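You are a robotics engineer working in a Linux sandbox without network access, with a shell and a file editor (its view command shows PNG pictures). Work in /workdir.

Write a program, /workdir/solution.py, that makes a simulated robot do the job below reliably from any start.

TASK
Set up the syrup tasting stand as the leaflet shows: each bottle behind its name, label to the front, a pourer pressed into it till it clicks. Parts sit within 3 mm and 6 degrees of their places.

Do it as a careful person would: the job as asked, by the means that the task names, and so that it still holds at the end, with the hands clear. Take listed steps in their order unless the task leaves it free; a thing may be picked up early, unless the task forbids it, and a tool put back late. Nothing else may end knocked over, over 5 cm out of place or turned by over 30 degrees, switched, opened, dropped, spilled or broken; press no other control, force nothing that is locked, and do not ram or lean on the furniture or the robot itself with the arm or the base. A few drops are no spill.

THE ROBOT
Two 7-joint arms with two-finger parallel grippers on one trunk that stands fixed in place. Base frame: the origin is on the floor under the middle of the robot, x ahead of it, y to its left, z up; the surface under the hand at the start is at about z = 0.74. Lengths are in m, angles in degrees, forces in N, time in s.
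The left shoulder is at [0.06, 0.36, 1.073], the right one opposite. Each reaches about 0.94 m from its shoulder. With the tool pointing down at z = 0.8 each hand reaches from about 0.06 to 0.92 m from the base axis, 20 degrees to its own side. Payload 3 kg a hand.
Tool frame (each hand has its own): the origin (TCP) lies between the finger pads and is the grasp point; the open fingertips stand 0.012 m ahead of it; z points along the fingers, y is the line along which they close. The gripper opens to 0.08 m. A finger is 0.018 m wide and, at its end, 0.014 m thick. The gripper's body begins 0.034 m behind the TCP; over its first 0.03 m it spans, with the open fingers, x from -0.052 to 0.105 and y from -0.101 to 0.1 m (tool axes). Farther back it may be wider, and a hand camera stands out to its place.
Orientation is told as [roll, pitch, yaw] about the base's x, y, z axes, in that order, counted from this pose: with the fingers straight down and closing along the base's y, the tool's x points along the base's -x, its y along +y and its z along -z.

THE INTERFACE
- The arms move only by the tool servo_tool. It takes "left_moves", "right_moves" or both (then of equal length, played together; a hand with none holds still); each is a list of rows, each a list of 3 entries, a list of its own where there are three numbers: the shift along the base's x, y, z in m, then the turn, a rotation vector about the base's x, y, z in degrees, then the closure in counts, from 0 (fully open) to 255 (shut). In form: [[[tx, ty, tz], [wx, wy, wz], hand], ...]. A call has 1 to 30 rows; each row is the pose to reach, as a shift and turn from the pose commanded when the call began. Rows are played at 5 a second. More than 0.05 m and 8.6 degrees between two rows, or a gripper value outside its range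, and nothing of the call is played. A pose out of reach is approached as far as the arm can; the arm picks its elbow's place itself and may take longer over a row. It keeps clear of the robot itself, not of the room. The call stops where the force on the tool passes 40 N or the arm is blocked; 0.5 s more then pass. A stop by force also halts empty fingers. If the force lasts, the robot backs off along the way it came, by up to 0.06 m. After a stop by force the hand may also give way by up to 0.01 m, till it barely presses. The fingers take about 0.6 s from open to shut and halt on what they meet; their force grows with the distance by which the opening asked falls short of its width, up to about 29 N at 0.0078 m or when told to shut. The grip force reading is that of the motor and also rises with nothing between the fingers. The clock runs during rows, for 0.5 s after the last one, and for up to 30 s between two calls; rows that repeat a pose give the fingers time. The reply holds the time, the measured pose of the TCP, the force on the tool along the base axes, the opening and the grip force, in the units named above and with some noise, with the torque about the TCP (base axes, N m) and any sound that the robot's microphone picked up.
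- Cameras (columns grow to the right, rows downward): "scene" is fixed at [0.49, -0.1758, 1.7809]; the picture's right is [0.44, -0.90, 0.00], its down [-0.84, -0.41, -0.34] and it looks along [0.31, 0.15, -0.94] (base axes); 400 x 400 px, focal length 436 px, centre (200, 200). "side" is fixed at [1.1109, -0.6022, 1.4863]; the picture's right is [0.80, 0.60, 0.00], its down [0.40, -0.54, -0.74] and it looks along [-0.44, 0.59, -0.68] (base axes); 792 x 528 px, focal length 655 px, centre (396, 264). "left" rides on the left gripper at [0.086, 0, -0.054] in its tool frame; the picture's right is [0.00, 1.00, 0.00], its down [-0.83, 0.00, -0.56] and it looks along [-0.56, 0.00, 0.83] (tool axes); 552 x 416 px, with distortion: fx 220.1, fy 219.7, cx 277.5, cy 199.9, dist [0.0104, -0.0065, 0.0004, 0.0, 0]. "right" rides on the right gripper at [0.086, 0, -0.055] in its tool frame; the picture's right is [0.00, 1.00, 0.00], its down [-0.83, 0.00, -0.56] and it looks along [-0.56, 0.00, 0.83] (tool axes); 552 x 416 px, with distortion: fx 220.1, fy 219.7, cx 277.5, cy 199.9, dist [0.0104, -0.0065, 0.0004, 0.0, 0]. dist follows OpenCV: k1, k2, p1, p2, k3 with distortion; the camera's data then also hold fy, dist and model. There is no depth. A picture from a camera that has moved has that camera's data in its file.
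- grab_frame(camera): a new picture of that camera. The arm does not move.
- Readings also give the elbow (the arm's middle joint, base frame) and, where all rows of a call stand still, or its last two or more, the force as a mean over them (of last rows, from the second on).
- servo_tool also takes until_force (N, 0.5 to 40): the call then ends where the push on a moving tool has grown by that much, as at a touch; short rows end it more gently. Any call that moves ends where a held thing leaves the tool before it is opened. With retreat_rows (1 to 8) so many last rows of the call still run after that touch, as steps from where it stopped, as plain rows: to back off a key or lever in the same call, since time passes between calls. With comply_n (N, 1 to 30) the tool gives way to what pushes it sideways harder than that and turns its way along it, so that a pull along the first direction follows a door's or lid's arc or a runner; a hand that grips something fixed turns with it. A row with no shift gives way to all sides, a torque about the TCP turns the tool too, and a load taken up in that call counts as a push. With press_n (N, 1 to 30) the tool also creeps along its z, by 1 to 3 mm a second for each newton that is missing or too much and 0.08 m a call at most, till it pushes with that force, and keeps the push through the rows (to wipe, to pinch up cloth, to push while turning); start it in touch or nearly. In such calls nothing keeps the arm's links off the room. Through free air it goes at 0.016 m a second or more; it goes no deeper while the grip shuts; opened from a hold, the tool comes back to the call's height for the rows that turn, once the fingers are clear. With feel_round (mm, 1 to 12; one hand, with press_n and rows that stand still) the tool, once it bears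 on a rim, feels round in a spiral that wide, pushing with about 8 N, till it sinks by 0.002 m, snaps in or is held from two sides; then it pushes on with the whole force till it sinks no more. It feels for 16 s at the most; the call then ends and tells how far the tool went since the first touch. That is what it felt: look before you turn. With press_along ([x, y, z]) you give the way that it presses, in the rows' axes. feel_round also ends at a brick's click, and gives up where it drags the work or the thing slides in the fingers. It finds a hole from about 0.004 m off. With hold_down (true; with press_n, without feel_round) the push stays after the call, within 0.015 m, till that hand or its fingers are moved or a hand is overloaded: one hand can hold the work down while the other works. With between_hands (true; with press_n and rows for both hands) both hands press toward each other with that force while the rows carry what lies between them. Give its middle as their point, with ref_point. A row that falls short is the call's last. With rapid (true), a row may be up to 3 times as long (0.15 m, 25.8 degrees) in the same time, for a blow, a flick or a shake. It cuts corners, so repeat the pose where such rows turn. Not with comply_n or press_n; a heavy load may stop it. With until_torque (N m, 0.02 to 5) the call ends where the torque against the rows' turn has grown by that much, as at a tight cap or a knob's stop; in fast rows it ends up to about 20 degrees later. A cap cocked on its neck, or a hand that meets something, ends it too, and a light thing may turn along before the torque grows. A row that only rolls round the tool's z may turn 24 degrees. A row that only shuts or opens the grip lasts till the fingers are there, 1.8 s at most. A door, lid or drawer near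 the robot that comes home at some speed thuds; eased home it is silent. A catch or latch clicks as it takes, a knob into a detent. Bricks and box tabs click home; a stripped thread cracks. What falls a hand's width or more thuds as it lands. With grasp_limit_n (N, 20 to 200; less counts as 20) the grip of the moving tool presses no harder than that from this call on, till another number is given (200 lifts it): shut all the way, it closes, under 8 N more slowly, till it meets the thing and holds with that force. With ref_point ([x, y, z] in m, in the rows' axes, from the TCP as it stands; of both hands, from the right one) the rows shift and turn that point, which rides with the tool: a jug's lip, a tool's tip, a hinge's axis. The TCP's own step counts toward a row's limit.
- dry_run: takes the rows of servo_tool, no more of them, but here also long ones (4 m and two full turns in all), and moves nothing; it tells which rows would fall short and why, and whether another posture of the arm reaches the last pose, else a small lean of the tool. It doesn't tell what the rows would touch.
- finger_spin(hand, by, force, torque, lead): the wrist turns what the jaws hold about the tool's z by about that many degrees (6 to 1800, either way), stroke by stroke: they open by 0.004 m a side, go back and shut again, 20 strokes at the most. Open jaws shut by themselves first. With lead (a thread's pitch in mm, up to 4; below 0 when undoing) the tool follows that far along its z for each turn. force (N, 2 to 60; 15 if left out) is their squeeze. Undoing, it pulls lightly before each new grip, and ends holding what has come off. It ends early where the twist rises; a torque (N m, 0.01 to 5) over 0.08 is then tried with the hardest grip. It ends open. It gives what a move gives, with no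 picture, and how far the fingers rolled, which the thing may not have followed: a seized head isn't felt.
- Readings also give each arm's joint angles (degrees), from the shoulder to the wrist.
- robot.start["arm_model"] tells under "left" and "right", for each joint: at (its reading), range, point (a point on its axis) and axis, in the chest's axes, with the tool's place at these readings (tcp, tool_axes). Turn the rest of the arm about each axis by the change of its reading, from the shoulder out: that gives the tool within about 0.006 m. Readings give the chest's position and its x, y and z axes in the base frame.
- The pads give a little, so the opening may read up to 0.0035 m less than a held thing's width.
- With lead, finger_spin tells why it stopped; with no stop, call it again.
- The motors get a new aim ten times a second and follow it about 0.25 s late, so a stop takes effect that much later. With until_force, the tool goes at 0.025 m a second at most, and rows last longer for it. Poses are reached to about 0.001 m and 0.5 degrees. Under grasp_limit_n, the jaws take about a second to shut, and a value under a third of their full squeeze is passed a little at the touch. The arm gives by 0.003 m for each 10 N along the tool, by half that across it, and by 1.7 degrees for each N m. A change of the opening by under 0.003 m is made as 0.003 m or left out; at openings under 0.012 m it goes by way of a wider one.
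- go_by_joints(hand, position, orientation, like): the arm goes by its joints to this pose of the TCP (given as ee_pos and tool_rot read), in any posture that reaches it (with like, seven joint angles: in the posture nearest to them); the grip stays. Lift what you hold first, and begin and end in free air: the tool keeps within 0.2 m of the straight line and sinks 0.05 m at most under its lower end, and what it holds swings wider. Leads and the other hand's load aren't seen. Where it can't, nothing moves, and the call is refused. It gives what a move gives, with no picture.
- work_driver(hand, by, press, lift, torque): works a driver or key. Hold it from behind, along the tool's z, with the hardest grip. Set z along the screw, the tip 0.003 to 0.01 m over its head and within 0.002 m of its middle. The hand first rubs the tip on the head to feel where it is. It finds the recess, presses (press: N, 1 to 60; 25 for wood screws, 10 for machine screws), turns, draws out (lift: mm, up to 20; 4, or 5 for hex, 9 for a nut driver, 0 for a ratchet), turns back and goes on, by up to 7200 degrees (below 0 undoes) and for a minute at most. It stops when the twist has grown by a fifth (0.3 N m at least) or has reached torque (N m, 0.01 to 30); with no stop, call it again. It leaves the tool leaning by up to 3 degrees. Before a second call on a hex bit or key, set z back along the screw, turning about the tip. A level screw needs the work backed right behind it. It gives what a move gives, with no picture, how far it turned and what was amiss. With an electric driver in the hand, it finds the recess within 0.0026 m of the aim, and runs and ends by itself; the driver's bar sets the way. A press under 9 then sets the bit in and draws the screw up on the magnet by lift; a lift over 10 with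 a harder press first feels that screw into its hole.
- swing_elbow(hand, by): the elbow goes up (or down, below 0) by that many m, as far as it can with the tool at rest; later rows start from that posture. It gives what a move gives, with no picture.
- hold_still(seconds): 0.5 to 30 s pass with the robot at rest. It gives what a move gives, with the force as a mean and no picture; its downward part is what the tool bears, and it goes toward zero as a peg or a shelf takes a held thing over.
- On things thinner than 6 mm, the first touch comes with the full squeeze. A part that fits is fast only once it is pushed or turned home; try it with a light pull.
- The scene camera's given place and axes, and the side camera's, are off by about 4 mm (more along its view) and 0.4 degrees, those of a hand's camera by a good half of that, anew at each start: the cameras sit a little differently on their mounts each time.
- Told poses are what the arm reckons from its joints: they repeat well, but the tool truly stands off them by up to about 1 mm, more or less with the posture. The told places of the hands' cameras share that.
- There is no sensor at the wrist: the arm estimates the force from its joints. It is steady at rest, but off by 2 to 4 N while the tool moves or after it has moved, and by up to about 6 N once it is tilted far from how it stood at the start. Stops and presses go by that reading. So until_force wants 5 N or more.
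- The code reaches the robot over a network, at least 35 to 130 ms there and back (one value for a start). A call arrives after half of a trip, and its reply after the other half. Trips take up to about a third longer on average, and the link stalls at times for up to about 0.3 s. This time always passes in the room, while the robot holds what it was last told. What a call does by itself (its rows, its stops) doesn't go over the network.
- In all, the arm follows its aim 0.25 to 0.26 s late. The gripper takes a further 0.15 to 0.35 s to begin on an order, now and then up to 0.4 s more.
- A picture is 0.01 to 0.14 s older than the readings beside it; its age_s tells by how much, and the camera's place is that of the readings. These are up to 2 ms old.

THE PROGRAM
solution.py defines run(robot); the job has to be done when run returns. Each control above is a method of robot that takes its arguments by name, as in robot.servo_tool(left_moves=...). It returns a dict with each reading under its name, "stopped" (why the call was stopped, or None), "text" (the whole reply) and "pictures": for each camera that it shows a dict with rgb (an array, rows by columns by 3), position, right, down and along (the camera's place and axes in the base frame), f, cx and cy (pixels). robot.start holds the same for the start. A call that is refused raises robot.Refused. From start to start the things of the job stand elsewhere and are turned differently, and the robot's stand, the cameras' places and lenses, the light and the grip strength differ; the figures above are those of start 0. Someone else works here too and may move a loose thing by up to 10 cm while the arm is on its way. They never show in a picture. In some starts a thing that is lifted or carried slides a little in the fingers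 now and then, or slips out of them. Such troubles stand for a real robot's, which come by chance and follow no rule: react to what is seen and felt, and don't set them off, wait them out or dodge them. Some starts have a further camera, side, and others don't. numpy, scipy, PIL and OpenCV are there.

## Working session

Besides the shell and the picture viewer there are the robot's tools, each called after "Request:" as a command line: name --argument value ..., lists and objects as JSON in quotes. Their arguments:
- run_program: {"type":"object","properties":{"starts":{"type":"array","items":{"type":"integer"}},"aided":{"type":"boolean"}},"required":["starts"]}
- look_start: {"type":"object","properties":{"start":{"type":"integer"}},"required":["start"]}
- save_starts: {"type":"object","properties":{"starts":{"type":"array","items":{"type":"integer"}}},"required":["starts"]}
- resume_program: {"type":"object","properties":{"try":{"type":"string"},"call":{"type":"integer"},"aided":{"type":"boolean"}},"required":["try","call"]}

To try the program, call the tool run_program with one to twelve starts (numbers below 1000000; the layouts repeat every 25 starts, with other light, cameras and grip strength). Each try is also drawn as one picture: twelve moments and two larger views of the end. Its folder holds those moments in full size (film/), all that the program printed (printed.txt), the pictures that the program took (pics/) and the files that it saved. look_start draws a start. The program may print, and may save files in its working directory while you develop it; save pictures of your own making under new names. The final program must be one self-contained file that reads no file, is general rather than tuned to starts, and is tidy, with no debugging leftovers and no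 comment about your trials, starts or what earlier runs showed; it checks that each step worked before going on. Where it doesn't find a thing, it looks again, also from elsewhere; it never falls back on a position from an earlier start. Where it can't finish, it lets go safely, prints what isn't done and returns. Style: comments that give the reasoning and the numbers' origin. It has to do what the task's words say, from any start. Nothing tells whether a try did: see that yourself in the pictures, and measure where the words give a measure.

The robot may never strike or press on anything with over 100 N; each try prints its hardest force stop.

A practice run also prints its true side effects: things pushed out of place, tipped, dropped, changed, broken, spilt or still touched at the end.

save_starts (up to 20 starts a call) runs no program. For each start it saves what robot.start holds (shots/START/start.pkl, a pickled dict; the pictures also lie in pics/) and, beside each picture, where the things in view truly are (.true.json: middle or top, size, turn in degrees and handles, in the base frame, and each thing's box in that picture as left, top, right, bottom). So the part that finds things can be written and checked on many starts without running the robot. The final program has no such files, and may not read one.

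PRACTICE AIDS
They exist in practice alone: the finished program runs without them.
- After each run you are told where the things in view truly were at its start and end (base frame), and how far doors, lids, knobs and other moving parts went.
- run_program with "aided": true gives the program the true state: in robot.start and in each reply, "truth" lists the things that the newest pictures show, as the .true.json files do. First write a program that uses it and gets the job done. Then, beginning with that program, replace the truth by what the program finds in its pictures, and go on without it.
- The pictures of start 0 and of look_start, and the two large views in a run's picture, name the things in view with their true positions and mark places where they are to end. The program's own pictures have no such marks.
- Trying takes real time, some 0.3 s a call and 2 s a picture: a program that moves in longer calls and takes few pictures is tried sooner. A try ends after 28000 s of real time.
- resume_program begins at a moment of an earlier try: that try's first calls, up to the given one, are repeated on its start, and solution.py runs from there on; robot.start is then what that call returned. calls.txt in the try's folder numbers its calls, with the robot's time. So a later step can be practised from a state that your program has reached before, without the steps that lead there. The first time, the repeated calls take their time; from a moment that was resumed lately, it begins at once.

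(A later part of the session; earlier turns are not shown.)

```bash
cd /workdir && cat src/50_hand.py
```

```text
# ---------------------------------------------------------------- the arms

TOOL_DOWN = np.diag([-1.0, 1.0, -1.0, 1.0])
# The hand cameras' places and axes in the tool frame, as the robot tells them.
MOUNTS = {'left': (85.5, 0, -54.3), 'right': (85.6, 0, -55.5)}
MOUNT_AXES = np.array([[0, -0.8268, -0.5625, 0], [1, 0, 0, 0], [0, -0.5625, 0.8268, 0], [0, 0, 0, 1]])
WIDE = 80.0
ABOVE_BOTTLES = TABLE + 115
STAND_OFF = ABOVE_BOTTLES + 12  # the TCP's least height for a first look at a thing to take
TOUCH = 7.0  # N; the force reading wanders by up to 4 N on the move


class Setback(Exception):
    """Something did not go as planned; looking again may put it right."""


def tool_pose(at, yaw=0.0, pitch=0.0, roll=0.0):
    """Fingers down, then leaning about the line of closing (pitch) or across it (roll), then turned."""
    return standing(*at, yaw) @ frame(turn=(roll, pitch, 0)) @ TOOL_DOWN


def way_up(tool):
    """The steepest way that slides the fingers along what is between them."""
    return square_to(tool[:3, 1], Z)


class Hand(Part):
    """One arm with its gripper and camera. What it carries is held by `jaws`, which take up any slide."""

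    def __init__(self, robot, name):
        super().__init__(name, None)
        self.robot, self.side = robot, 1 if name == 'left' else -1
        self.shoulder = 1000 * np.add(robot.start['arm_model'][name]['point'][0], robot.start['chest position'])
        self.camera, self.mount = Camera(3.0, 0.25), frame(MOUNTS[name]) @ MOUNT_AXES
        self.jaws, self.load = Part('jaws', None, np.eye(4), self), None
        self.park = tool_pose((530, 560 * self.side, 1050))
        self.clicked = False
        self._read(robot.start)
        self.aim, self.asked = self.pose, self.opening

    def _read(self, reply):
        roll, pitch, yaw = reply[f'{self.name}_tool_rot']
        self.put(standing(*1000 * np.array(reply[f'{self.name}_ee_pos']), yaw)
                 @ frame(turn=pitch * Y) @ frame(turn=roll * X) @ TOOL_DOWN)
        self.opening, self.push = 1000 * reply[f'{self.name}_grip_width'], reply[f'{self.name}_force'][2]
        self.elbow = 1000 * np.array(reply[f'{self.name}_elbow'])
        self.clicked |= any(line.startswith('heard') and ('snap' in line or 'click' in line)
                            for line in reply['text'].splitlines())

    def _arm(self, poses):
        """Where the wrist lies, how the forearm points and the last joint's angle, with the elbow at its top.

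        From the robot's arm model: the wrist is 207 behind the TCP and 88 to the side that the forearm
        comes from; the links are 327 and 393 long, and the forearm's axis is 12 steeper than its link."""
        axes = poses[:, :3, 2]
        flanges = poses[:, :3, 3] - 207 * axes
        forearms = (flanges - self.shoulder) * (1, 1, 0)
        for _ in range(5):
            wrists = flanges - 88 * square_to(axes, forearms)
            reach, length = unit(wrists - self.shoulder), norm(wrists - self.shoulder)[:, None]
            bend = np.arccos(np.clip((length ** 2 + 393 ** 2 - 327 ** 2) / (2 * 393 * length), -1, 1)) + np.radians(12)
            forearms = reach * np.cos(bend) - square_to(reach, Z) * np.sin(bend)
        x, y, _ = np.einsum('pi,pij->jp', forearms, poses[:, :3, :3])
        return wrists, forearms, wrap(self.side * np.degrees(np.arctan2(-y, -x)) + 45) - 45

    def strain(self, poses):
        """0 for an easy pose, toward 1 near the arm's limits, infinite beyond them."""
        poses = np.reshape(poses, (-1, 4, 4))
        (wrists, forearms, twists), axes = self._arm(poses), poses[:, :3, 2]
        strain = np.max([
            (norm(wrists - self.shoulder) - 685) / 25,  # stretched out, the arm is 719 long
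            (np.abs(twists + 45) - 130) / 17,  # the last joint spans -209 to 119, less what the elbow's swing takes
            (25 - angle(forearms, axes)) / 15,  # with the tool in line with the forearm, the wrist flips
            (angle(square_to(forearms, axes), square_to(forearms, -Z)) - 80) / 30], 0)  # the forearm's roll
        return np.where(strain > 1, np.inf, np.maximum(strain, 0))

    def effort(self, poses):
        """The cost of working at each of the poses, with room to rise from them."""
        lean = angle(poses[:, :3, 2], -Z)
        raised = poses.copy()
        raised[:, 2, 3] = np.maximum(poses[:, 2, 3] + 55, STAND_OFF)
        strain = np.maximum(self.strain(poses), self.strain(raised))
        return np.where(lean < 70, 0.5 * (lean / 20) ** 1.5 + 1.2 * strain, np.inf)

    def body(self, poses, opening):
        """The boxes of fingers, hand, wrist and forearm at each of the poses."""
        poses = np.reshape(poses, (-1, 4, 4))
        wrists, forearms, _ = self._arm(poses)

        def at_wrists(back, up):
            frames = poses.copy()
            frames[:, :3] = np.stack([back, np.cross(up, back), up, wrists], 2)
            return frames

        return ((finger_boxes(opening) + HAND).at(poses)
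                + WRIST.at(at_wrists(square_to(poses[:, :3, 2], -forearms), -poses[:, :3, 2]))
                + FOREARMS[self.name].at(at_wrists(-forearms, square_to(forearms, Z))))

    def coordinates(self, pose):
        """A pose as x, y, z, yaw, pitch and roll, with the yaw unwound to suit the last joint."""
        upright = pose @ TOOL_DOWN
        lean = unit(np.cross(upright[2, :3], Z)) * lean_of(upright)
        x, y, _ = pose[:3, 3] - self.shoulder
        roughly = np.degrees(np.arctan2(y, x)) + self.side * self._arm(pose[None])[2][0]
        yaw = roughly + wrap(yaw_of(upright @ frame(turn=-lean)) - roughly)
        return np.array([*pose[:3, 3], yaw, lean[1], lean[0]])

    @staticmethod
    def between(start, end, step, turn, ease=False):
        """Poses from one set of coordinates to another, at most a step and a turn apart."""
        count = int(np.ceil(max(norm(end[:3] - start[:3]) / step, np.abs(end[3:] - start[3:]).sum() / turn, 1)))
        # Half steps at both ends spare the load a jerk.
        shares = np.r_[(np.arange(count) + 0.5) / count, 1] if ease else (np.arange(count) + 1) / count
        return [tool_pose(at[:3], *at[3:]) for at in start + shares[:, None] * (end - start)]

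    def play(self, poses, **options):
        """Pass through the poses, five a second. False if the arm was stopped or fell short."""
        closure = int(np.clip(round(255 * (1 - self.asked / WIDE)), 0, 255))
        for first in range(0, len(poses), 22):
            chunk = poses[first:first + 22]
            rows = [[((pose - self.aim)[:3, 3] / 1000).tolist(), rotation_vector(pose @ inverse(self.aim)).tolist(),
                     closure] for pose in chunk]
            width, reply = self.opening, self.robot.servo_tool(**{f'{self.name}_moves': rows}, **options)
            self._read(reply)
            # A press holds the tool back by 3 mm for each 10 N; more than that is a shortfall.
            behind = norm((self.pose - chunk[-1])[:3, 3]) > 7 + 0.4 * abs(self.push)
            self.aim = self.pose if reply['stopped'] or behind else chunk[-1]
            if self.load and (self.opening < width - 2.5 or 'left the tool' in (reply['stopped'] or '')):
                # The arm runs on for about three rows before a slip stops it.
                row = norm((np.array(chunk) - self.pose)[:, :3, 3]).argmin()
                self._slipped(chunk[max(row - 3, 0)])
            if reply['stopped'] or behind:
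                return False
        return True

    def _slipped(self, tool):
        """The fingers have either shut on nothing, or caught the part at another place."""
        self._read(self.robot.hold_still(seconds=1))
        if self.opening > 1.5:
            raise Setback(f'the {self.load.name} slid through the fingers')
        dropped, self.load = self.load, None
        dropped.put(flat(tool @ inverse(self.pose) @ dropped.pose))
        dropped.lost = True
        raise Setback(f'the {dropped.name} slipped out of the fingers')

    def carry(self, part, pose):
        """Note that a part is in the fingers. The jaws' z points the way in which it would slide."""
        down, across = -way_up(self.pose), self.pose[:3, 1]
        jaws = self.pose.copy()
        jaws[:3, :3] = np.stack([np.cross(across, down), across, down], 1)
        self.jaws.put(jaws, self)
        part.put(pose, self.jaws)
        self.load = part

    @property
    def carried(self):
        """The boxes of the load in the tool frame."""
        return self.load.boxes.at(inverse(self.pose)) if self.load else Boxes()

    def go(self, pose, step=40.0, turn=7.5, **options):
        """Go straight to a pose and settle there."""
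        poses = self.between(self.coordinates(self.aim), self.coordinates(pose), step, turn, ease=True)
        return self.play(poses + poses[-1:], **options)

    def press(self, force, **options):
        """Push straight down with a force for two seconds, then take the load off again."""
        self.play([self.aim] * 10, press_n=force, press_along=[0, 0, -1], **options)
        self.ease_off()

    def ease_off(self):
        """Take the spring out of the arm, which gives 0.3 mm for each newton."""
        for _ in range(3):
            self.aim = self.pose
            if self.push > 3:
                self.play([shifted(self.aim, 0.3 * (self.push - 1) * Z)] * 2)

    def raise_elbow(self):
        """The elbow wanders sideways as the hand turns; the model of the forearm has it at the top."""
        sideways = unit(np.cross(Z, self._arm(self.pose[None])[0][0] - self.shoulder))
        for _ in range(3):
            if abs((self.elbow - self.shoulder) @ sideways) > 70:
                self._read(self.robot.swing_elbow(hand=self.name, by=0.2))
                self.aim = self.pose

    def grip(self, opening):
        self.asked = opening
        self.play([self.aim])

    def look(self):
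        """A picture from the hand's camera, which also tells the tool's pose at that moment."""
        picture = self.robot.grab_frame(camera=self.name)['pictures'][self.name]
        view = View(picture, self.camera)
        self.aim = self.local = view.told @ inverse(self.mount)
        view.hide((finger_boxes(self.opening) + BODY_EDGE).grown(1.5).at(self.pose))
        return view

    def calibrate(self, view):
        """The open pads stand at known places in their own camera's picture, which ties the camera to the TCP."""
        pads = Part('pads', pads_shape(), view.told @ inverse(self.mount))
        fit([view.unhidden()], [pads], {pads: (0.1, 0.1, 0.1, 0.05, 0.05, 0.05)}, [self.camera], (4, 3, 2, 2))
```

```bash
cd /workdir && cat src/60_plan.py
```

```text
# ---------------------------------------------------------------- planning


class Grasp:
    """A way to hold a part: the tool's pose in the part's frame, the opening before and after, and a cost."""

    def __init__(self, hold, opening, width, cost=0.0, stiff=True, tip=np.eye(4)):
        self.hold, self.opening, self.width, self.cost = hold, opening, width, cost
        self.stiff = stiff  # other grasps only serve to set a part down on the bare table
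        self.tip = tip  # how the closing fingers tip the part over first


def dip(pitch):
    """How much lower than before a fingertip's corner comes when the tool leans."""
    return 9 * abs(np.sin(np.radians(pitch))) + 12 * (np.cos(np.radians(pitch)) - 1)


def grasps_from_above(name):
    """Leaning the tool about the line of closing adds reach and leaves the part upright."""
    slight, around, product = range(-20, 21, 10), range(0, 360, 30), itertools.product
    if name.endswith('bottle'):
        # The flat sides give a stiff hold. The neck suits any yaw, but the bottle can swing in it.
        return ([Grasp(tool_pose(69 * Z, yaw, pitch), 52, 38.5) for yaw, pitch in product(SQUARE, slight)]
                + [Grasp(tool_pose(95 * Z, yaw, pitch), 34, 20.8, 3, False) for yaw, pitch in product(around, slight)])
    if name == 'pourer':
        # By the spout, the fingertips stand on the collar and press it home.
        return ([Grasp(tool_pose((41.5 + dip(pitch)) * Z, yaw, pitch), 16, 6)
                 for yaw, pitch in product((90, 270), slight)]
                + [Grasp(tool_pose(30 * Z, yaw), 33, 20.5, 2.5) for yaw in around])
    if name == 'post':
        return [Grasp(tool_pose(z * Z, yaw, pitch), 32, 17.5, (z - 152) / 50)
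                for z, yaw, pitch in product((152, 163), SQUARE, range(-30, 31, 10))]
    if name == 'drip grid':
        # Leaning across the line of closing grips it askew, which is still good enough to bring it nearer.
        holds = list(product(range(-60, 61, 30), (0, 180), slight))
        return ([Grasp(tool_pose((x, 0, 20 + dip(pitch)), yaw, pitch), 42, 29.4, (x / 45) ** 2)
                 for x, yaw, pitch in holds]
                + [Grasp(tool_pose((x, 0, 21 + dip(pitch)), yaw, pitch, roll), 39, 30.5, 1.1 + (x / 45) ** 2, False)
                   for (x, yaw, pitch), roll in product(holds, (-11, 11))])
    if name == 'sign':
        # For more reach the sign is leant toward the robot, rest and all, about the rest's front edge.
        return [Grasp(tool_pose((x, 0, 42), yaw), 30 + 1.5 * lean, 3.5, (lean / 20) ** 1.5 + (x / 40) ** 2,
                      tip=frame((0, -22, -5), lean * X) @ frame((0, 22, 5)))
                for x, yaw, lean in product((-40, 0, 40), (0, 180), (0, 6, 12, 17, 22))]
    # The base is slid by a rib between two pockets, an end wall, or the wall behind a pocket.
    walls = ([(x, 6, 90, 27, 15, 0) for x in (-84, -28, 28, 84)] + [(x, 6, 90, 40, 27.4, 0) for x in (-146, 146)]
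             + [(x, 47, 0, 54, 41.5, 1.5) for x in POCKETS])
    return [Grasp(tool_pose((x, y, 28 + dip(pitch)), yaw + flip, pitch), opening, width, cost + (x / 110) ** 2)
            for (x, y, yaw, opening, width, cost), flip, pitch in product(walls, (0, 180), slight)]


def grasps_from_aside(name):
    """For a part that has fallen over. Held at about 45 degrees, it can be stood up in one turn."""
    # Where along its axis it can be held: height, width, the yaws that suit there, and a cost.
    around = range(0, 360, 30)
    places = {'bottle': ((62, 38.5, SQUARE, 0), (38, 38.5, SQUARE, 0.5), (90, 20.8, around, 3)),
              'post': ((150, 17.5, SQUARE, 0), (90, 17.5, SQUARE, 1)), 'pourer': ((21, 20.5, around, 0),)}
    grasps = []
    for z, width, yaws, cost in places.get(name.split()[-1], ()):
        # Where something is in the way, the fingers reach less deep or open less wide.
        for yaw, pitch, side, shallow, spare in itertools.product(
                yaws, (30, 45, 60, 90, 120), (-1, 1), (0.2, 0.55, 0.85, 1.15), (18, 10)):
            hold = tool_pose(apply(standing(0, 0, z, yaw), side * shallow * width / 2 * X), yaw, side * pitch)
            grasps.append(Grasp(hold, width + spare, width, cost + 1.5 * shallow ** 2 + 0.6 * (spare < 18)))
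    return grasps


class Seat:
    """A place for one of some parts, `depth` down in its holder; `turns` are the yaws at which it is right."""

    def __init__(self, name, parts, holder, local, depth, turns=(0,)):
        self.name, self.parts, self.holder = name, parts, holder
        self.local, self.depth, self.turns = local, depth, turns

    def pose(self, turn=0):
        return (self.holder.pose if self.holder else np.eye(4)) @ self.local @ standing(0, 0, 0, turn)

    @property
    def part(self):
        return next((part for part in self.parts if part.seat is self), None)


Move = collections.namedtuple('Move', 'cost hand part grasp seat turn')
AWKWARD = 3.0  # the cost from which a move is worth a detour
HOVER = 22.0  # clearance above a part before taking it, and of a carried part above its seat


class Planner:
    """Chooses grasps and ways that the arms can reach and that touch nothing."""

    def __init__(self, scene, hands):
        self.scene, self.hands = scene, hands
        names, base = {part.name for part in (scene.base, *scene.kit)}, scene.base
        self.from_above = {name: grasps_from_above(name) for name in names}
        self.from_aside = {name: grasps_from_aside(name) for name in names}
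        self.random = np.random.default_rng(0)
        # Parts that cannot stand by themselves go back into their holders when they have to be put down.
        self.homes = {part: Seat(f'the {part.name} in its holder', [], part.holder, part.local,
                                 part.holder.shape.boxes.limits()[1, 2] - part.local[2, 3], (0, 180))
                      for part in scene.kit if part.holder}
        # The leaflet's steps, in their order.
        self.steps = [
            [Seat('the drip grid in its trough', [scene.grid], base, standing(0, -43.5, 21), 5, (0, 180))],
            [Seat(f'the {bottle.name} in its pocket', [bottle], base, standing(x, 6, 13), 13)
             for bottle, x in zip(scene.bottles, POCKETS)],
            [Seat(f'a pourer in the {bottle.name}', scene.pourers, bottle, standing(0, 0, 83.5), 14.5)
             for bottle in scene.bottles],
            [Seat(f'the {side} post in its socket', scene.posts, base, standing(x, 50, 6), 20, (0, 180))
             for side, x in zip(('left', 'right'), SOCKETS)],
            [Seat('the sign in the posts', [scene.sign], base, standing(0, 50, 153), 28, (0, 180))]]

    def open_seats(self):
        """The empty seats of the first step that has any."""
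        return next((seats for step in self.steps if (seats := [seat for seat in step if not seat.part])), [])

    @staticmethod
    def above(part, pose, tool):
        """The tool backed off from a part in that pose till its fingertips are well above it."""
        up = way_up(tool)
        return shifted(tool, (((part.shape.boxes.at(pose).corners() - tool[:3, 3]) @ up).max() + 12 + HOVER) * up)

    def pick_poses(self, part, grasp):
        """The tool at the grasp, and backed off from it."""
        low = part.pose @ grasp.tip @ grasp.hold
        return low, self.above(part, part.pose @ grasp.tip, low)

    def clearance(self, hand, grasp, low, high, own, others):
        """The room, up to 8, that the open hand has on its way down. The `own` boxes need only be missed."""
        body = hand.body([low + share * (high - low) for share in (0, 0.25, 0.5, 1)], grasp.opening)
        gap = body.gap(others, 8.0)
        return gap if gap < 2 or body.gap(own, 1.0) > 0.5 else 0.0

    def ways_to_hold(self, part):
        """Hands and grasps for a part; for one that is carried, those that it is held with."""
        for hand in self.hands:
            if part.within(hand):
                return {hand: [Grasp(inverse(part.pose) @ hand.pose, min(hand.opening + 12, WIDE), hand.opening)]}
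        odd = self.from_aside[part.name] if part in self.scene.astray() else []
        return dict.fromkeys(self.hands, self.from_above[part.name] + odd)

    def ways_to_take(self, part):
        """Those of the ways to hold a part that there is reach and room for where it is."""
        others, ways = self.scene.obstacles(part) + TABLE_TOP, self.ways_to_hold(part)
        for hand, grasps in ways.items():
            if not part.within(hand):
                efforts = hand.effort(part.pose @ [grasp.tip @ grasp.hold for grasp in grasps])
                ways[hand] = [grasp for grasp, effort in zip(grasps, efforts) if np.isfinite(effort)
                              and self.clearance(hand, grasp, *self.pick_poses(part, grasp), part.boxes, others) >= 2]
        return {hand: grasps for hand, grasps in ways.items() if grasps}

    def best_move(self, part, seat, ways=None):
        """The cheapest way to bring a part to a seat, or None."""
        options, held = [], any(part.within(hand) for hand in self.hands)
        for (hand, grasps), turn in itertools.product((ways or self.ways_to_hold(part)).items(), seat.turns):
            holds, tips = np.array([grasp.hold for grasp in grasps]), np.array([grasp.tip for grasp in grasps])
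            efforts = hand.effort(seat.pose(turn) @ holds) + (0 if held else hand.effort(part.pose @ tips @ holds))
            options += [Move(grasp.cost + effort + turn / 600, hand, part, grasp, seat, turn)
                        for grasp, effort in zip(grasps, efforts)
                        if np.isfinite(effort) and (grasp.stiff or not seat.holder)]
        # The part itself, and the surface that it stands in, may come nearer than other things.
        best, near = None, seat.holder.boxes if seat.holder else Boxes()
        others = self.scene.obstacles(part, exactly=seat.holder) + TABLE_TOP
        for move in sorted(options, key=lambda move: move.cost):
            if best and move.cost >= best.cost:
                break
            hand, grasp, target = move.hand, move.grasp, seat.pose(move.turn)
            low = target @ grasp.hold
            gap = self.clearance(hand, grasp, low, shifted(low, (seat.depth + HOVER) * Z),
                                 near + (Boxes() if held else part.shape.boxes.at(target)), others)
            if gap >= 2 and not held:
                gap = min(gap, self.clearance(hand, grasp, *self.pick_poses(part, grasp), near + part.boxes, others))
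            cost = move.cost + 1.5 * ramp(gap, 6, 2)
            if gap >= 2 and (not best or cost < best.cost):
                best = move._replace(cost=cost)
        return best

    def can_take(self, part):
        return self.best_move(part, Seat('where it is', [], None, part.pose, 0)) is not None

    def next_move(self, seats):
        """An easy move for one of the seats, or else the least hard. Far seats first: they need most room."""
        best = None
        for seat in sorted(seats, key=lambda seat: -seat.pose()[0, 3]):
            for part in (part for part in seat.parts if part.known and not part.seat):
                move = self.best_move(part, seat)
                if move and move.cost < 1.2:
                    return move
                if move and (not best or move.cost < best.cost):
                    best = move
        return best

    @contextlib.contextmanager
    def imagining(self):
        """Whatever is changed in the scene meanwhile is put back."""
        saved = [dict(vars(part)) for part in self.scene.parts]
        try:
            yield
        finally:
            for part, state in zip(self.scene.parts, saved):
                vars(part).update(state)

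    def set_aside(self, part, keep_free=Boxes(), rest=np.eye(4), onward=None):
        """A move to a free spot on the table, where the part is to rest in the given pose at any yaw.

        If it is to go on from there, `onward` gives the move for that, or None."""
        scene, rated, ways = self.scene, [], self.ways_to_take(part)
        spots = np.array(list(itertools.product(np.arange(scene.front_edge + 40, 820, 20), range(-560, 561, 20))))
        others = scene.obstacles(part) + scene.hazards() + keep_free
        low, high = part.shape.boxes.at(rest).limits()
        footprint = [(x, y, 0) for x, y in itertools.product(*np.linspace(low[:2], high[:2], 5).T)]
        for yaw in range(0, 360, 45):
            turned = standing(0, 0, TABLE, yaw)
            points = spots[:, None] + apply(turned, footprint)[:, :2]
            room = np.minimum(others.room(points), scene.beyond_edge().room(points) + 10).min(1)
            costs = (norm(spots - part.pose[:2, 3]) / 300 + np.abs(spots[:, 0] - 640) / 200 + 2 * ramp(room, 60, 30)
                     + self.random.uniform(0, 0.2, len(spots)))
            rated += [(costs[k], shifted(turned @ rest, (*spots[k], 0))) for k in np.nonzero(room > 30)[0]]
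        rated.sort(key=lambda entry: entry[0])

        def moves():
            # The best spots are much alike, so the search spreads out ever faster.
            for rank in np.unique(np.geomspace(1, len(rated), 160).astype(int)):
                cost, pose = rated[rank - 1]
                if move := self.best_move(part, Seat('a free spot', [], None, pose, 0), ways):
                    with self.imagining():
                        part.put(pose)
                        then = onward() if onward else move._replace(cost=0)
                    if then:
                        yield move._replace(cost=cost + move.cost + then.cost)

        return min(itertools.islice(moves(), 20 if ways and rated else 0), key=lambda move: move.cost, default=None)

    def detour(self, part, seat):
        """A move that sets a part down where it is easier to take to its seat."""
        def onward():
            move = self.best_move(part, seat)
            return move if move and move.cost < AWKWARD else None

        return self.set_aside(part, onward=onward)

    def put_away(self, part):
        """A move that gets a fallen or carried part upright in a safe place, or else lays it where that can be done."""
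        def onward():
            here = Seat('a free spot', [], None, flat(part.pose), 0, range(0, 360, 45))
            return self.best_move(part, self.homes.get(part, here))

        move = self.best_move(part, self.homes[part]) if part in self.homes else self.set_aside(part)
        if not move and self.from_aside[part.name]:
            move = self.set_aside(part, rest=part.shape.resting(-90 * X), onward=onward)
        return move

    def make_room(self, part):
        """A move that takes away a bottle or the grid that keeps the fingers from a part."""
        scene = self.scene
        for other in sorted([scene.grid, *scene.bottles], key=lambda other: other.boxes.gap(part.boxes, 150)):
            if other is not part and other.boxes.gap(part.boxes, 150) < 150:
                with self.imagining():
                    other.lost = True
                    helps = self.ways_to_take(part)
                if helps and (move := self.set_aside(other, part.boxes.grown(100))):
                    return move
        return None

    def rehearse(self, limit=np.inf):
        """The cost of the rest of the job. A seat out of reach counts the more, the sooner it is due."""
        cost, loose = 0.0, self.scene.loose()
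        with self.imagining():
            while cost < limit and (seats := self.open_seats()):
                move = self.next_move(seats)
                if not move:
                    seat = seats[0]
                    part = next(part for part in seat.parts if not part.seat)
                    # A part that can be taken at all can be set aside and taken anew.
                    spare = part.lost or part in loose and self.can_take(part)
                    part.put(seat.pose())
                    move = spare and self.best_move(part, seat)
                    cost += 2.5 if move else 30 if cost else 100
                if move:
                    part, seat, cost = move.part, move.seat, cost + move.cost
                part.put(seat.pose(), seat.holder, seat)
        return cost

    def slides(self):
        """A lattice of base poses (x, y, yaw), the effort of sliding there, and each one's predecessor."""
        scene, here = self.scene, self.scene.base.pose
        axes = [at + step * np.arange(min(0, (low - at) // step), max(0, (high - at) // step) + 1)
                for at, step, low, high in ((here[0, 3], 12, scene.front_edge + 70, 930), (here[1, 3], 12, -270, 200),
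                                            (wrap(yaw_of(here) + 90) - 90, 6, -200, 20))]
        lattice = np.stack(np.meshgrid(*axes, indexing='ij'), -1)
        footprint = np.array(list(itertools.product(np.linspace(-160, 160, 13), np.linspace(-68, 68, 6), [0])))
        spots = lattice[..., None, :2] + [apply(standing(0, 0, 0, yaw), footprint)[:, :2] for yaw in axes[2]]
        # Fixed things have to be passed; loose ones can be set aside first. A corner may overhang a little.
        fixed = np.minimum(scene.obstacles(scene.base, *scene.loose()).room(spots),
                           scene.beyond_edge().at(frame(-40 * X)).room(spots)).min(-1)
        loose = together(part.boxes for part in scene.loose()).room(spots).min(-1)
        toll = 1 + (22 / np.maximum(fixed, 0.5)) ** 3 + 4 * ramp(loose, 25, 10)
        index, links = np.arange(toll.size).reshape(toll.shape), []
        for step in itertools.product((-1, 0, 1), repeat=3):
            ends = [index[tuple(slice(max(0, k * sign), size + min(0, k * sign)) for k, size in zip(step, toll.shape))]
                    for sign in (-1, 1)]
            links.append(np.reshape([12 * norm(np.array(step)) * toll.ravel()[ends[1]], *ends], (3, -1)))
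        weights, *ends = np.hstack(links)
        start = norm(lattice - (*here[:2, 3], wrap(yaw_of(here) + 90) - 90)).argmin()
        graph = coo_matrix((weights, np.array(ends, int)), (toll.size, toll.size))
        return lattice.reshape(-1, 3), *dijkstra(graph, indices=start, return_predecessors=True)

    def base_way(self):
        """Poses through which to slide the base so that the rest of the job is easier, and what is in their way."""
        scene, base = self.scene, self.scene.base
        places, efforts, previous = self.slides()
        xs, ys, yaws = places.T
        cos, sin = np.cos(np.radians(yaws)), np.sin(np.radians(yaws))
        # At the end the base has to lie wholly on the table.
        costs = 2 + efforts / 400 + np.maximum(scene.front_edge + 8 + 160 * np.abs(cos) + 68 * np.abs(sin) - xs, 0)
        # For a first ranking, both arms should reach every pocket with the tool upright.
        ranks = costs + sum((np.maximum(np.hypot(xs + cos * x - hand.shoulder[0], ys + sin * x - hand.shoulder[1])
                                        - 775, 0) / 60) ** 1.5 for x in POCKETS for hand in self.hands)
        best, takeable = (self.rehearse(), None), set(filter(self.can_take, scene.loose()))
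        for _ in range(25):
            goal = ranks.argmin()
            ranks[norm(places - places[goal]) < 25] = np.inf
            nodes = [goal]
            while previous[nodes[0]] >= 0:
                nodes.insert(0, previous[nodes[0]])
            way = [standing(x, y, TABLE, yaw) for x, y, yaw in places[nodes]]
            swept = base.shape.boxes.at(way)
            blockers = [part for part in scene.loose()
                        if swept.gap(part.boxes) < min(12, base.boxes.gap(part.boxes) - 1)]
            if len(way) < 2 or swept.gap(scene.obstacles(base, *scene.loose())) < 2 or not takeable >= {*blockers}:
                continue
            with self.imagining():
                for part in blockers:
                    part.lost = True
                if sum(len(leg) for _, _, leg in self.handles(way)) == len(way) - 1:
                    base.put(way[-1])
                    cost = costs[goal] + self.rehearse(best[0] - costs[goal])
                    best = min(best, (cost, (way, blockers)), key=lambda entry: entry[0])
        return best[1]

    def handles(self, way):
        """Split the base's way into legs, each with the hand and grasp that get furthest along it."""
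        base = self.scene.base
        others, poses, legs = self.scene.obstacles(base), np.array(way), []
        load = together(part.boxes for part in self.scene.members(base) if part is not base).at(inverse(base.pose))
        while len(poses) > 1 and len(legs) < 3:
            options = []
            for hand, grasp in itertools.product(self.hands, self.from_above[base.name]):
                efforts = np.maximum.accumulate(hand.effort(poses @ grasp.hold))
                options += [(grasp.cost + 1.6 * efforts[end] + 4 * (end < len(poses) - 1) - 6 * end / len(poses),
                             end, hand, grasp) for end in range(len(poses) - 1, 0, -3) if np.isfinite(efforts[end])]
            for _, end, hand, grasp in sorted(options, key=lambda option: option[0])[:80]:
                tools = poses[:end + 1] @ grasp.hold
                if hand.body(grasp.hold, grasp.opening).gap(load) >= 3 and hand.body(
                        [*tools, shifted(tools[0], 40 * Z)], grasp.opening).gap(others) >= 8:
                    break
            else:
                break
            legs.append((hand, grasp, poses[1:end + 1]))
            poses = poses[end:]
        return legs

    def route(self, hand, goal, margin):
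        """The shortest of many tried ways that keeps the margin, as tool poses; None if none does."""
        start, carried = hand.aim, hand.carried
        obstacles = self.scene.obstacles(hand) + self.scene.hazards() + TABLE_TOP

        def room(poses):
            return (hand.body(poses, hand.opening if hand.load else WIDE) + carried.at(poses)).gap(obstacles, margin)

        a, b = hand.coordinates(start), hand.coordinates(goal)
        at_ends = room([start]), room([goal])
        if at_ends[1] < 2:
            return None
        ways = [[a, b]]
        for top in max(a[2], b[2]) + np.arange(0, 260, 20):
            ways.append([a, np.r_[a[:2], top, a[3:]], np.r_[b[:2], top, b[3:]], b])
        for count in (1, 2) * 150:
            vias = a + np.sort(self.random.uniform(-0.2, 1.2, (count, 6)).clip(0, 1), 0) * (b - a)
            vias[:, :2] += self.random.normal(0, 45, (count, 2))
            vias[:, 3] += self.random.normal(0, 15, count)
            vias[:, 2] += self.random.uniform(0, 200)
            ways.append([a, *vias, b])
        hanging = carried.corners()[..., 2].max(initial=12)

        def length(way):
            # Someone may move a bottle at any time, so ways that pass above their height are preferred.
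            legs, heights = np.diff(way, axis=0), np.array(way)[:, 2] - hanging
            low = ramp(np.minimum(heights[1:], heights[:-1]), ABOVE_BOTTLES, ABOVE_BOTTLES - 15)
            return norm(legs[:, :3]).sum() + np.abs(legs[:, 3]).sum() + 30 * len(way) + 3 * low @ norm(legs[:, :2])

        for way in sorted(ways, key=length):
            poses = np.array([pose for leg in itertools.pairwise(way) for pose in hand.between(*leg, 12, 5)])
            reached = np.isfinite(hand.strain(poses))
            # Next to its ends and straight above them, a way cannot be asked to have more room than they have.
            near = [(norm(offsets) < 40) | (norm(offsets[:, :2]) < 1)
                    for offsets in (poses[:, :3, 3] - end[:3, 3] for end in (start, goal))]
            wanted = np.minimum(*(np.where(close, least, margin) for close, least in zip(near, at_ends)))
            if reached[reached.argmax():].all() and all(
                    room(poses[wanted == least]) >= least - 0.5 for least in np.unique(wanted)):
                return [tool_pose(at[:3], *at[3:]) for at in way[1:]]
        return None

    def vantages(self, points, normal, hands, earlier=()):
        """Hands and tool poses from which the points would show well, facing `normal`, the best first."""
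        middle, obstacles, rated = np.mean(points, 0), self.scene.obstacles(*hands) + TABLE_TOP, []
        for hand, yaw, pitch, height, slant in itertools.product(
                hands, range(0, 360, 20), (0, 20), (140, 190, 250, 320), (15, 28, 40)):
            eye = middle + apply(standing(0, 0, height, yaw), -height * np.tan(np.radians(slant + pitch)) * X)
            pose = tool_pose((0, 0, 0), yaw, -pitch)
            pose[:3, 3] = eye - apply(pose, hand.mount[:3, 3])
            if not hand.strain(pose)[0] < 0.7:
                continue
            x, y, z = apply(inverse(pose @ hand.mount), points).T
            # The part of the picture that the fingers leave free.
            shown = (np.abs(x) < 1.1 * z) & (y < 0.22 * z) & (y > -0.8 * z) & ~obstacles.cut(eye, points).any(1)
            novelty = min([ramp(norm(eye - other), 0, 200) for other in earlier], default=1)
            score = shown.mean() ** 2 * novelty * min(unit(eye - middle) @ normal, 0.65) / (norm(eye - middle) + 200)
            rated.append((score, hand, pose))
        obstacles += self.scene.hazards()
        for score, hand, pose in sorted(rated, key=lambda entry: -entry[0]):
            if score > 0 and (hand.body(pose, WIDE) + hand.carried.at(pose)).gap(obstacles) >= 20:
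                yield hand, pose
```

```bash
cd /workdir && cat src/70_job.py
```

```text
# ---------------------------------------------------------------- the job


class Job:
    def __init__(self, robot):
        self.scene = Scene()
        self.hands = [Hand(robot, 'left'), Hand(robot, 'right')]
        self.planner = Planner(self.scene, self.hands)
        self.base_spot = None  # where the base was when it was last judged to lie well
        self.unchecked = False  # whether the stand is due for inspection

    # ---- getting about

    def travel(self, hand, goal):
        """Bring a hand to a pose by a free way, the other hand standing aside."""
        for other in self.hands:
            if other is not hand and goal is not hand.park and norm((other.pose - other.park)[:3, 3]) > 10:
                self.travel(other, other.park)
        way = self.planner.route(hand, goal, 20.0) or self.planner.route(hand, goal, 8.0)
        if not way:
            raise Setback(f'the {hand.name} hand has no free way')
        for pose in way:
            if not hand.go(pose):
                raise Setback(f'the {hand.name} hand was stopped on its way')
            hand.raise_elbow()

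    def lookers(self):
        """A hand that carries something does the looking itself, rather than take it off to the side."""
        return [hand for hand in self.hands if hand.load] or self.hands

    def look_from(self, hand, pose):
        if not hand.load:
            hand.asked = WIDE
        self.travel(hand, pose)
        view = hand.look()
        view.hide(view.blind + hand.carried.at(hand.pose))
        return view

    def look_at(self, points, normal, earlier):
        """A picture of some points, from a place unlike those of the earlier pictures."""
        places = self.planner.vantages(points, normal, self.lookers(), [view.eye for view in earlier])
        for hand, pose in itertools.islice(places, 8):
            if self.planner.route(hand, pose, 8.0):
                return self.look_from(hand, pose)
        raise Setback('there is no place to look from')

    # ---- finding things

    def sweep(self, hand):
        """Five pictures from well above the tallest part. The turns let the camera's mount be solved for."""
        lift = hand.carried.corners()[..., 2].max(initial=0)
        return [self.look_from(hand, tool_pose((x, y * hand.side, z + lift), yaw * hand.side))
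                for x, y, z, yaw in ((660, 480, 1000, -75), (620, 300, 1020, 0), (660, 30, 1000, 68),
                                     (660, 30, 1000, -15), (660, 30, 1000, -105))]

    def survey(self):
        """Look the table over, tie the cameras to the hands, and find everything. Returns the pictures."""
        scene, cameras = self.scene, [hand.camera for hand in self.hands]
        sweeps = [self.sweep(hand) for hand in self.hands]
        views = sweeps[0] + sweeps[1]
        if not scene.find(scene.base, Floorplan(views)):
            raise Setback('the base is nowhere to be seen')
        # The base alone brings the cameras to within a millimetre, near enough to find the pads' edges.
        fit(views, scene.parts, {scene.base: ON_TABLE}, cameras, (8, 6, 4, 3, 2), noise=10)
        for hand, sweep in zip(self.hands, sweeps):
            for view in sweep[1:4]:
                hand.calibrate(view)
        plan = Floorplan(views)
        for part in scene.parts:
            if part.holder is None:
                scene.find(part, plan)
        found = {part: NUDGED for part in scene.parts if part.holder is None and part.known}
        fit(views, scene.parts, found, cameras, (2, 2), noise=5)
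        scene.front_edge = plan.front_edge()
        return views

    def review(self):
        """Look the table over again for things that are no longer where they were. Returns the pictures."""
        views = [view for hand in self.lookers() for view in self.sweep(hand)]
        for view in views:
            self.scene.watch(view)
        return views

    def find_near(self, part, views):
        """Find a thing in at least three close pictures of where it is thought to be."""
        scene, count = self.scene, len(views)
        low, high = part.boxes.limits() + np.outer((-1, 1), (60, 60, 0)) * part.lost
        points = np.array([(x, y, high[2] + 3) for x, y in itertools.product(*np.linspace(low[:2], high[:2], 3).T)])

        def close():
            return [view for view in views if norm(view.eye - points[4]) < 300 + norm(high - low) / 2
                    and view.sees(points, scene.obstacles(part)).mean() > 0.7]

        while len(close()) < 3 and len(views) < count + 4:
            views.append(self.look_at(points, Z, views))
            scene.watch(views[-1])
        return part.known and len(views) == count or scene.find(part, Floorplan(views))

    def search(self, part, views):
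        """Look for a lost thing near where it was, then all over the table, and closely where it turns up."""
        if part.local is None or not self.find_near(part, views):
            views += self.review()
            if not self.scene.find(part, Floorplan(views)):
                return False
        return part is self.scene.leaflet or self.find_near(part, views)

    def find_lost(self, views=()):
        """Find whatever is missing, and the labels that are not known."""
        scene, views = self.scene, list(views)
        for _ in range(3):
            for part in [part for part in scene.parts if part.lost]:
                if self.search(part, views):
                    continue
                if any(other.within(part) for other in (scene.base, *scene.kit)):
                    raise Setback(f'the {part.name} is nowhere to be seen')
                scene.parts.remove(part)
            for bottle in scene.bottles:
                if bottle in scene.unread and bottle.stands:
                    self.find_label(bottle, views)
            if all(part.known for part in scene.parts):
                return
        raise Setback('things keep moving')

    def find_label(self, bottle, views):
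        """Look at a bottle's sides till it is clear which has the label."""
        scene, extra = self.scene, []
        while bottle.known and not scene.read_label(bottle, views + extra):
            if len(extra) == 6:
                bottle.lost = True
                raise Setback(f'the label of the {bottle.name} does not show')
            # The two likeliest faces take turns, the one that looks away from the robot being harder to see.
            faces = sorted((bottle.pose @ standing(0, 0, 0, SQUARE[k])
                            for k in np.argsort(-scene.label_votes(bottle, views + extra))[:2]),
                           key=lambda face: -face[0, 1])
            face = faces[len(extra) % 2]
            extra.append(self.look_at(apply(face, [(x, -22, 40) for x in (-14, 0, 14)]), -face[:3, 1], extra))
            scene.watch(extra[-1])

    def inspect(self):
        """Look at the stand from two sides, or from four if something seems amiss."""
        scene, views, faults = self.scene, [], []
        top = max(part.boxes.limits()[1, 2] for part in scene.members(scene.base)) - TABLE
        points = apply(scene.base.pose, list(itertools.product((-150, 0, 150), (-70, 40), (28, top + 4))))
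        while len(views) < 2 or faults and len(views) < 4:
            views.append(self.look_at(points, unit(Z - scene.base.pose[:3, 1]), views))
            scene.watch(views[-1], scene.base)
            if scene.base.lost:
                return
            faults = scene.faults(views)
        self.unchecked = False
        for part in faults:
            part.put(part.pose)
            part.lost = True
        if faults:
            raise Setback(f'the {faults[0].name} does not sit as it should')

    # ---- handling

    def take(self, hand, part, grasp):
        """Close the fingers on a part, after a look from above the bottles' height and one from close by."""
        scene = self.scene
        high = self.planner.pick_poses(part, grasp)[1]
        goal = shifted(high, max(0, STAND_OFF - high[2, 3]) * Z)
        for _ in range(4):
            scene.watch(self.look_from(hand, goal), part)
            if any(other.lost for other in scene.parts):
                raise Setback('something has been moved')
            low, goal = self.planner.pick_poses(part, grasp)
            # The fingers are wide open for a look; where that leaves no room, the look from above has to do.
            if norm((goal - hand.pose)[:3, 3]) < 8 or not self.planner.route(hand, goal, 8.0):
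                break
        hand.grip(grasp.opening)
        hand.go(goal, step=10, until_force=TOUCH)
        if hand.go(low, step=5, until_force=TOUCH):
            hand.grip(0)
            if abs(hand.opening - grasp.width) < 2.5:
                # The pads centre the part and square it up; along them it stays where it stood.
                off = inverse(hand.pose) @ low
                off = frame(off[:3, 3] * (1, 0, 1), rotation_vector(off) * Y)
                hand.carry(part, hand.pose @ off @ inverse(grasp.hold))
                return goal
            hand.grip(grasp.opening)
        hand.go(goal, step=10)
        grasp.cost += 1
        # The fingers may have pushed a loose part.
        part.lost = part.holder is None
        raise Setback(f'the fingers did not get hold of the {part.name}')

    def release(self, hand, part, opening):
        """Open the fingers and draw them up."""
        hand.load = None
        hand.grip(opening)
        hand.go(self.planner.above(part, part.pose, hand.aim), step=12)

    def slide_base(self):
        """Slide the base to where the arms reach all of it, if that helps. True if anything was done."""
        scene, planner, base = self.scene, self.planner, self.scene.base
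        way, blockers = planner.base_way() or ((), ())
        for part in blockers:
            move = planner.set_aside(part, base.shape.boxes.at(way))
            if not move:
                raise Setback(f'there is no room to set the {part.name} aside')
            self.fill(move)
        for hand, grasp, poses in planner.handles(way):
            self.take(hand, base, grasp)
            hand.load = None
            base.put(flat(base.pose))
            hold, count = inverse(base.pose) @ hand.pose, 0
            # The arm is springy: aiming 3 higher takes 10 N, the base's weight, off the table.
            hand.go(shifted(hand.aim, 3 * Z))
            # If friction turns the base between the pads, it prises them apart: time for a new grip.
            while count < len(poses) and hand.opening < grasp.width + 1.2 and hand.go(
                    shifted(poses[count] @ hold, 3 * Z), step=6, turn=3, until_force=15):
                count += 1
            hand.go(shifted(hand.aim, -3 * Z))
            base.put(flat(hand.pose @ inverse(hold)))
            self.release(hand, base, grasp.opening)
            base.lost = True
            self.find_lost()
            if base.shape.apart(base.pose, poses[-1]) > 15:
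                grasp.cost += 1
                raise Setback('the base did not slide all the way')
        return bool(way)

    def measure(self, hand, holder=None):
        """Find the carried part in the fingers and, in the same picture, the holder that it is to go into."""
        view, jaws = hand.look(), hand.jaws
        hand.carry(hand.load, hand.load.pose)
        before = jaws.local

        def attempt(drop, doubt, reaches):
            jaws.local = before @ frame(drop * Z)
            count, share = fit([view], self.scene.parts, {jaws: doubt}, reaches=reaches, noise=1.5)[hand.load]
            return count * share, jaws.local, hand.load.pose

        # The part may have slid down or swung between the pads; a fit that says so has to be clearly better.
        firm = attempt(0, FIRM, (4, 3, 2, 2))
        slid = max((attempt(drop, SLID, (8, 5, 3, 2, 2)) for drop in (0, 7, 14, 21, 28)), key=lambda entry: entry[0])
        jaws.local = (slid if slid[0] > 1.08 * firm[0] + 3 and hand.load.shape.apart(slid[2], firm[2]) > 2 else firm)[1]
        self.scene.watch(view, holder)

    def insert(self, hand, seat, turn):
        """Lower the carried part into a seat, feeling for the hole if it stands on the rim."""
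        part = hand.load

        def tool(height):
            return shifted(seat.pose(turn), height * Z) @ inverse(part.pose) @ hand.pose

        def above():
            return (part.pose - seat.pose(turn))[2, 3]

        for _ in range(6):
            self.travel(hand, tool(seat.depth + HOVER))
            self.measure(hand, seat.holder)
            if any(other.lost for other in self.scene.parts):
                self.find_lost()
                if not (seat.holder and self.planner.best_move(part, seat)):
                    raise Setback(f'the way to the place of the {part.name} has changed')
                continue
            if norm((tool(seat.depth + HOVER) - hand.pose)[:3, 3]) > 8:
                continue
            if hand.go(tool(seat.depth + 4), step=5, until_force=TOUCH):
                # Slowly past the rim: a stop takes effect a quarter of a second late.
                hand.go(tool(-5), step=1.7, until_force=TOUCH)
            if seat.holder and above() > 0.3 * seat.depth:
                # A post's foot sticks on the rim while its top is led round, so it is only pressed.
                on_rim = above() > seat.depth - 4 and part.name != 'post'
                hand.press(12, **({'feel_round': 3} if on_rim else {}))
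            if above() < (0.4 * seat.depth if seat.holder else 8):
                return
            hand.ease_off()
            hand.go(shifted(hand.pose, (seat.depth + HOVER - above()) * Z), step=8)
        raise Setback(f'the {part.name} does not go into its place')

    def fill(self, move):
        """Bring a part to its seat."""
        hand, part, seat = move.hand, move.part, move.seat
        if not hand.load:
            hand.go(self.take(hand, part, move.grasp), step=8)
        hand.clicked = False
        self.insert(hand, seat, move.turn)
        if part in self.scene.pourers and seat.parts:
            # It takes 25 N at most.
            for _ in range(3):
                if not hand.clicked:
                    hand.press(30)
            if not hand.clicked and (part.pose - seat.pose(move.turn))[2, 3] > 0.5:
                raise Setback('the pourer does not click')
        hand.ease_off()
        part.put(seat.pose(move.turn), seat.holder, seat if seat.parts else None)
        self.release(hand, part, move.grasp.opening)
        if not seat.holder:
            # Nothing has guided it, so see how it has come to stand.
            part.lost = True
            self.find_lost()

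    def put_down(self, hand):
        """After a setback, put down what the hand carries, so that it can be taken anew."""
        self.measure(hand)
        hand.go(shifted(hand.aim, 40 * Z), step=8)
        move = self.planner.put_away(hand.load)
        if not move:
            raise Setback(f'there is no place to put the {hand.load.name} down')
        self.fill(move)

    def rescue(self, part):
        move = self.planner.put_away(part) or self.planner.make_room(part)
        if not move:
            part.lost = True
            raise Setback(f'the fallen {part.name} cannot be got at')
        self.unchecked = True
        self.fill(move)

    def advance(self, seats):
        """Do the next thing toward filling the open seats of a step."""
        scene, planner = self.scene, self.planner
        move = planner.next_move(seats)
        # The grid goes in before the base is slid, if it can: that clears the front of the table.
        judged = self.base_spot is not None and scene.base.shape.apart(self.base_spot, scene.base.pose) < 20
        if not judged and not (move and move.part is scene.grid):
            moved = self.slide_base()
            self.base_spot = scene.base.pose if scene.grid.seat or not moved else None
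            if moved:
                return
        if not move or move.cost > AWKWARD:
            detours = (planner.detour(part, seat) for seat in seats for part in seat.parts if part in scene.loose())
            move = next(filter(None, detours), move)
        if move:
            self.fill(move)
            self.unchecked = all(seat.part for seat in seats)
        elif not self.slide_base():
            raise Setback(f'there is no way to put {seats[0].name}')

    def step(self):
        """Do whatever is most pressing. False once nothing is left to do."""
        scene = self.scene
        self.find_lost(self.survey() if scene.front_edge is None else ())
        if carrier := next((hand for hand in self.hands if hand.load), None):
            self.put_down(carrier)
        elif scene.astray():
            self.rescue(scene.astray()[0])
        elif self.unchecked:
            self.inspect()
        elif seats := self.planner.open_seats():
            self.advance(seats)
        else:
            return False
        return True

    def finish(self):
        """Set down anything that is still in the fingers right where it is, and take the hands away."""
        for hand in self.hands:
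            with contextlib.suppress(Setback):
                if hand.load:
                    part = hand.load
                    hand.go(shifted(hand.aim, (TABLE - hand.aim[2, 3]) * Z), step=5, until_force=TOUCH)
                    hand.ease_off()
                    part.put(part.pose)
                    self.release(hand, part, min(hand.opening + 14, WIDE))
            with contextlib.suppress(Setback):
                self.travel(hand, hand.park)


def run(robot):
    job, setbacks = Job(robot), 0
    # Without mishaps the job takes about 25 steps. Six setbacks in a row mean that it is stuck.
    for _ in range(120):
        try:
            if setbacks == 6 or not job.step():
                break
            setbacks = 0
        except (Setback, robot.Refused) as setback:
            print(f'Setback: {setback}.')
            setbacks += 1
            # If no cause shows, something may have changed unseen.
            if all(part.known for part in job.scene.parts) and not any(hand.load for hand in job.hands):
                with contextlib.suppress(Setback):
                    job.review()
    job.finish()
    missing = [seat.name for step in job.planner.steps for seat in step if not seat.part]
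    print('Not done: ' + ', '.join(missing) + '.' if missing else 'The stand is set up.')
```

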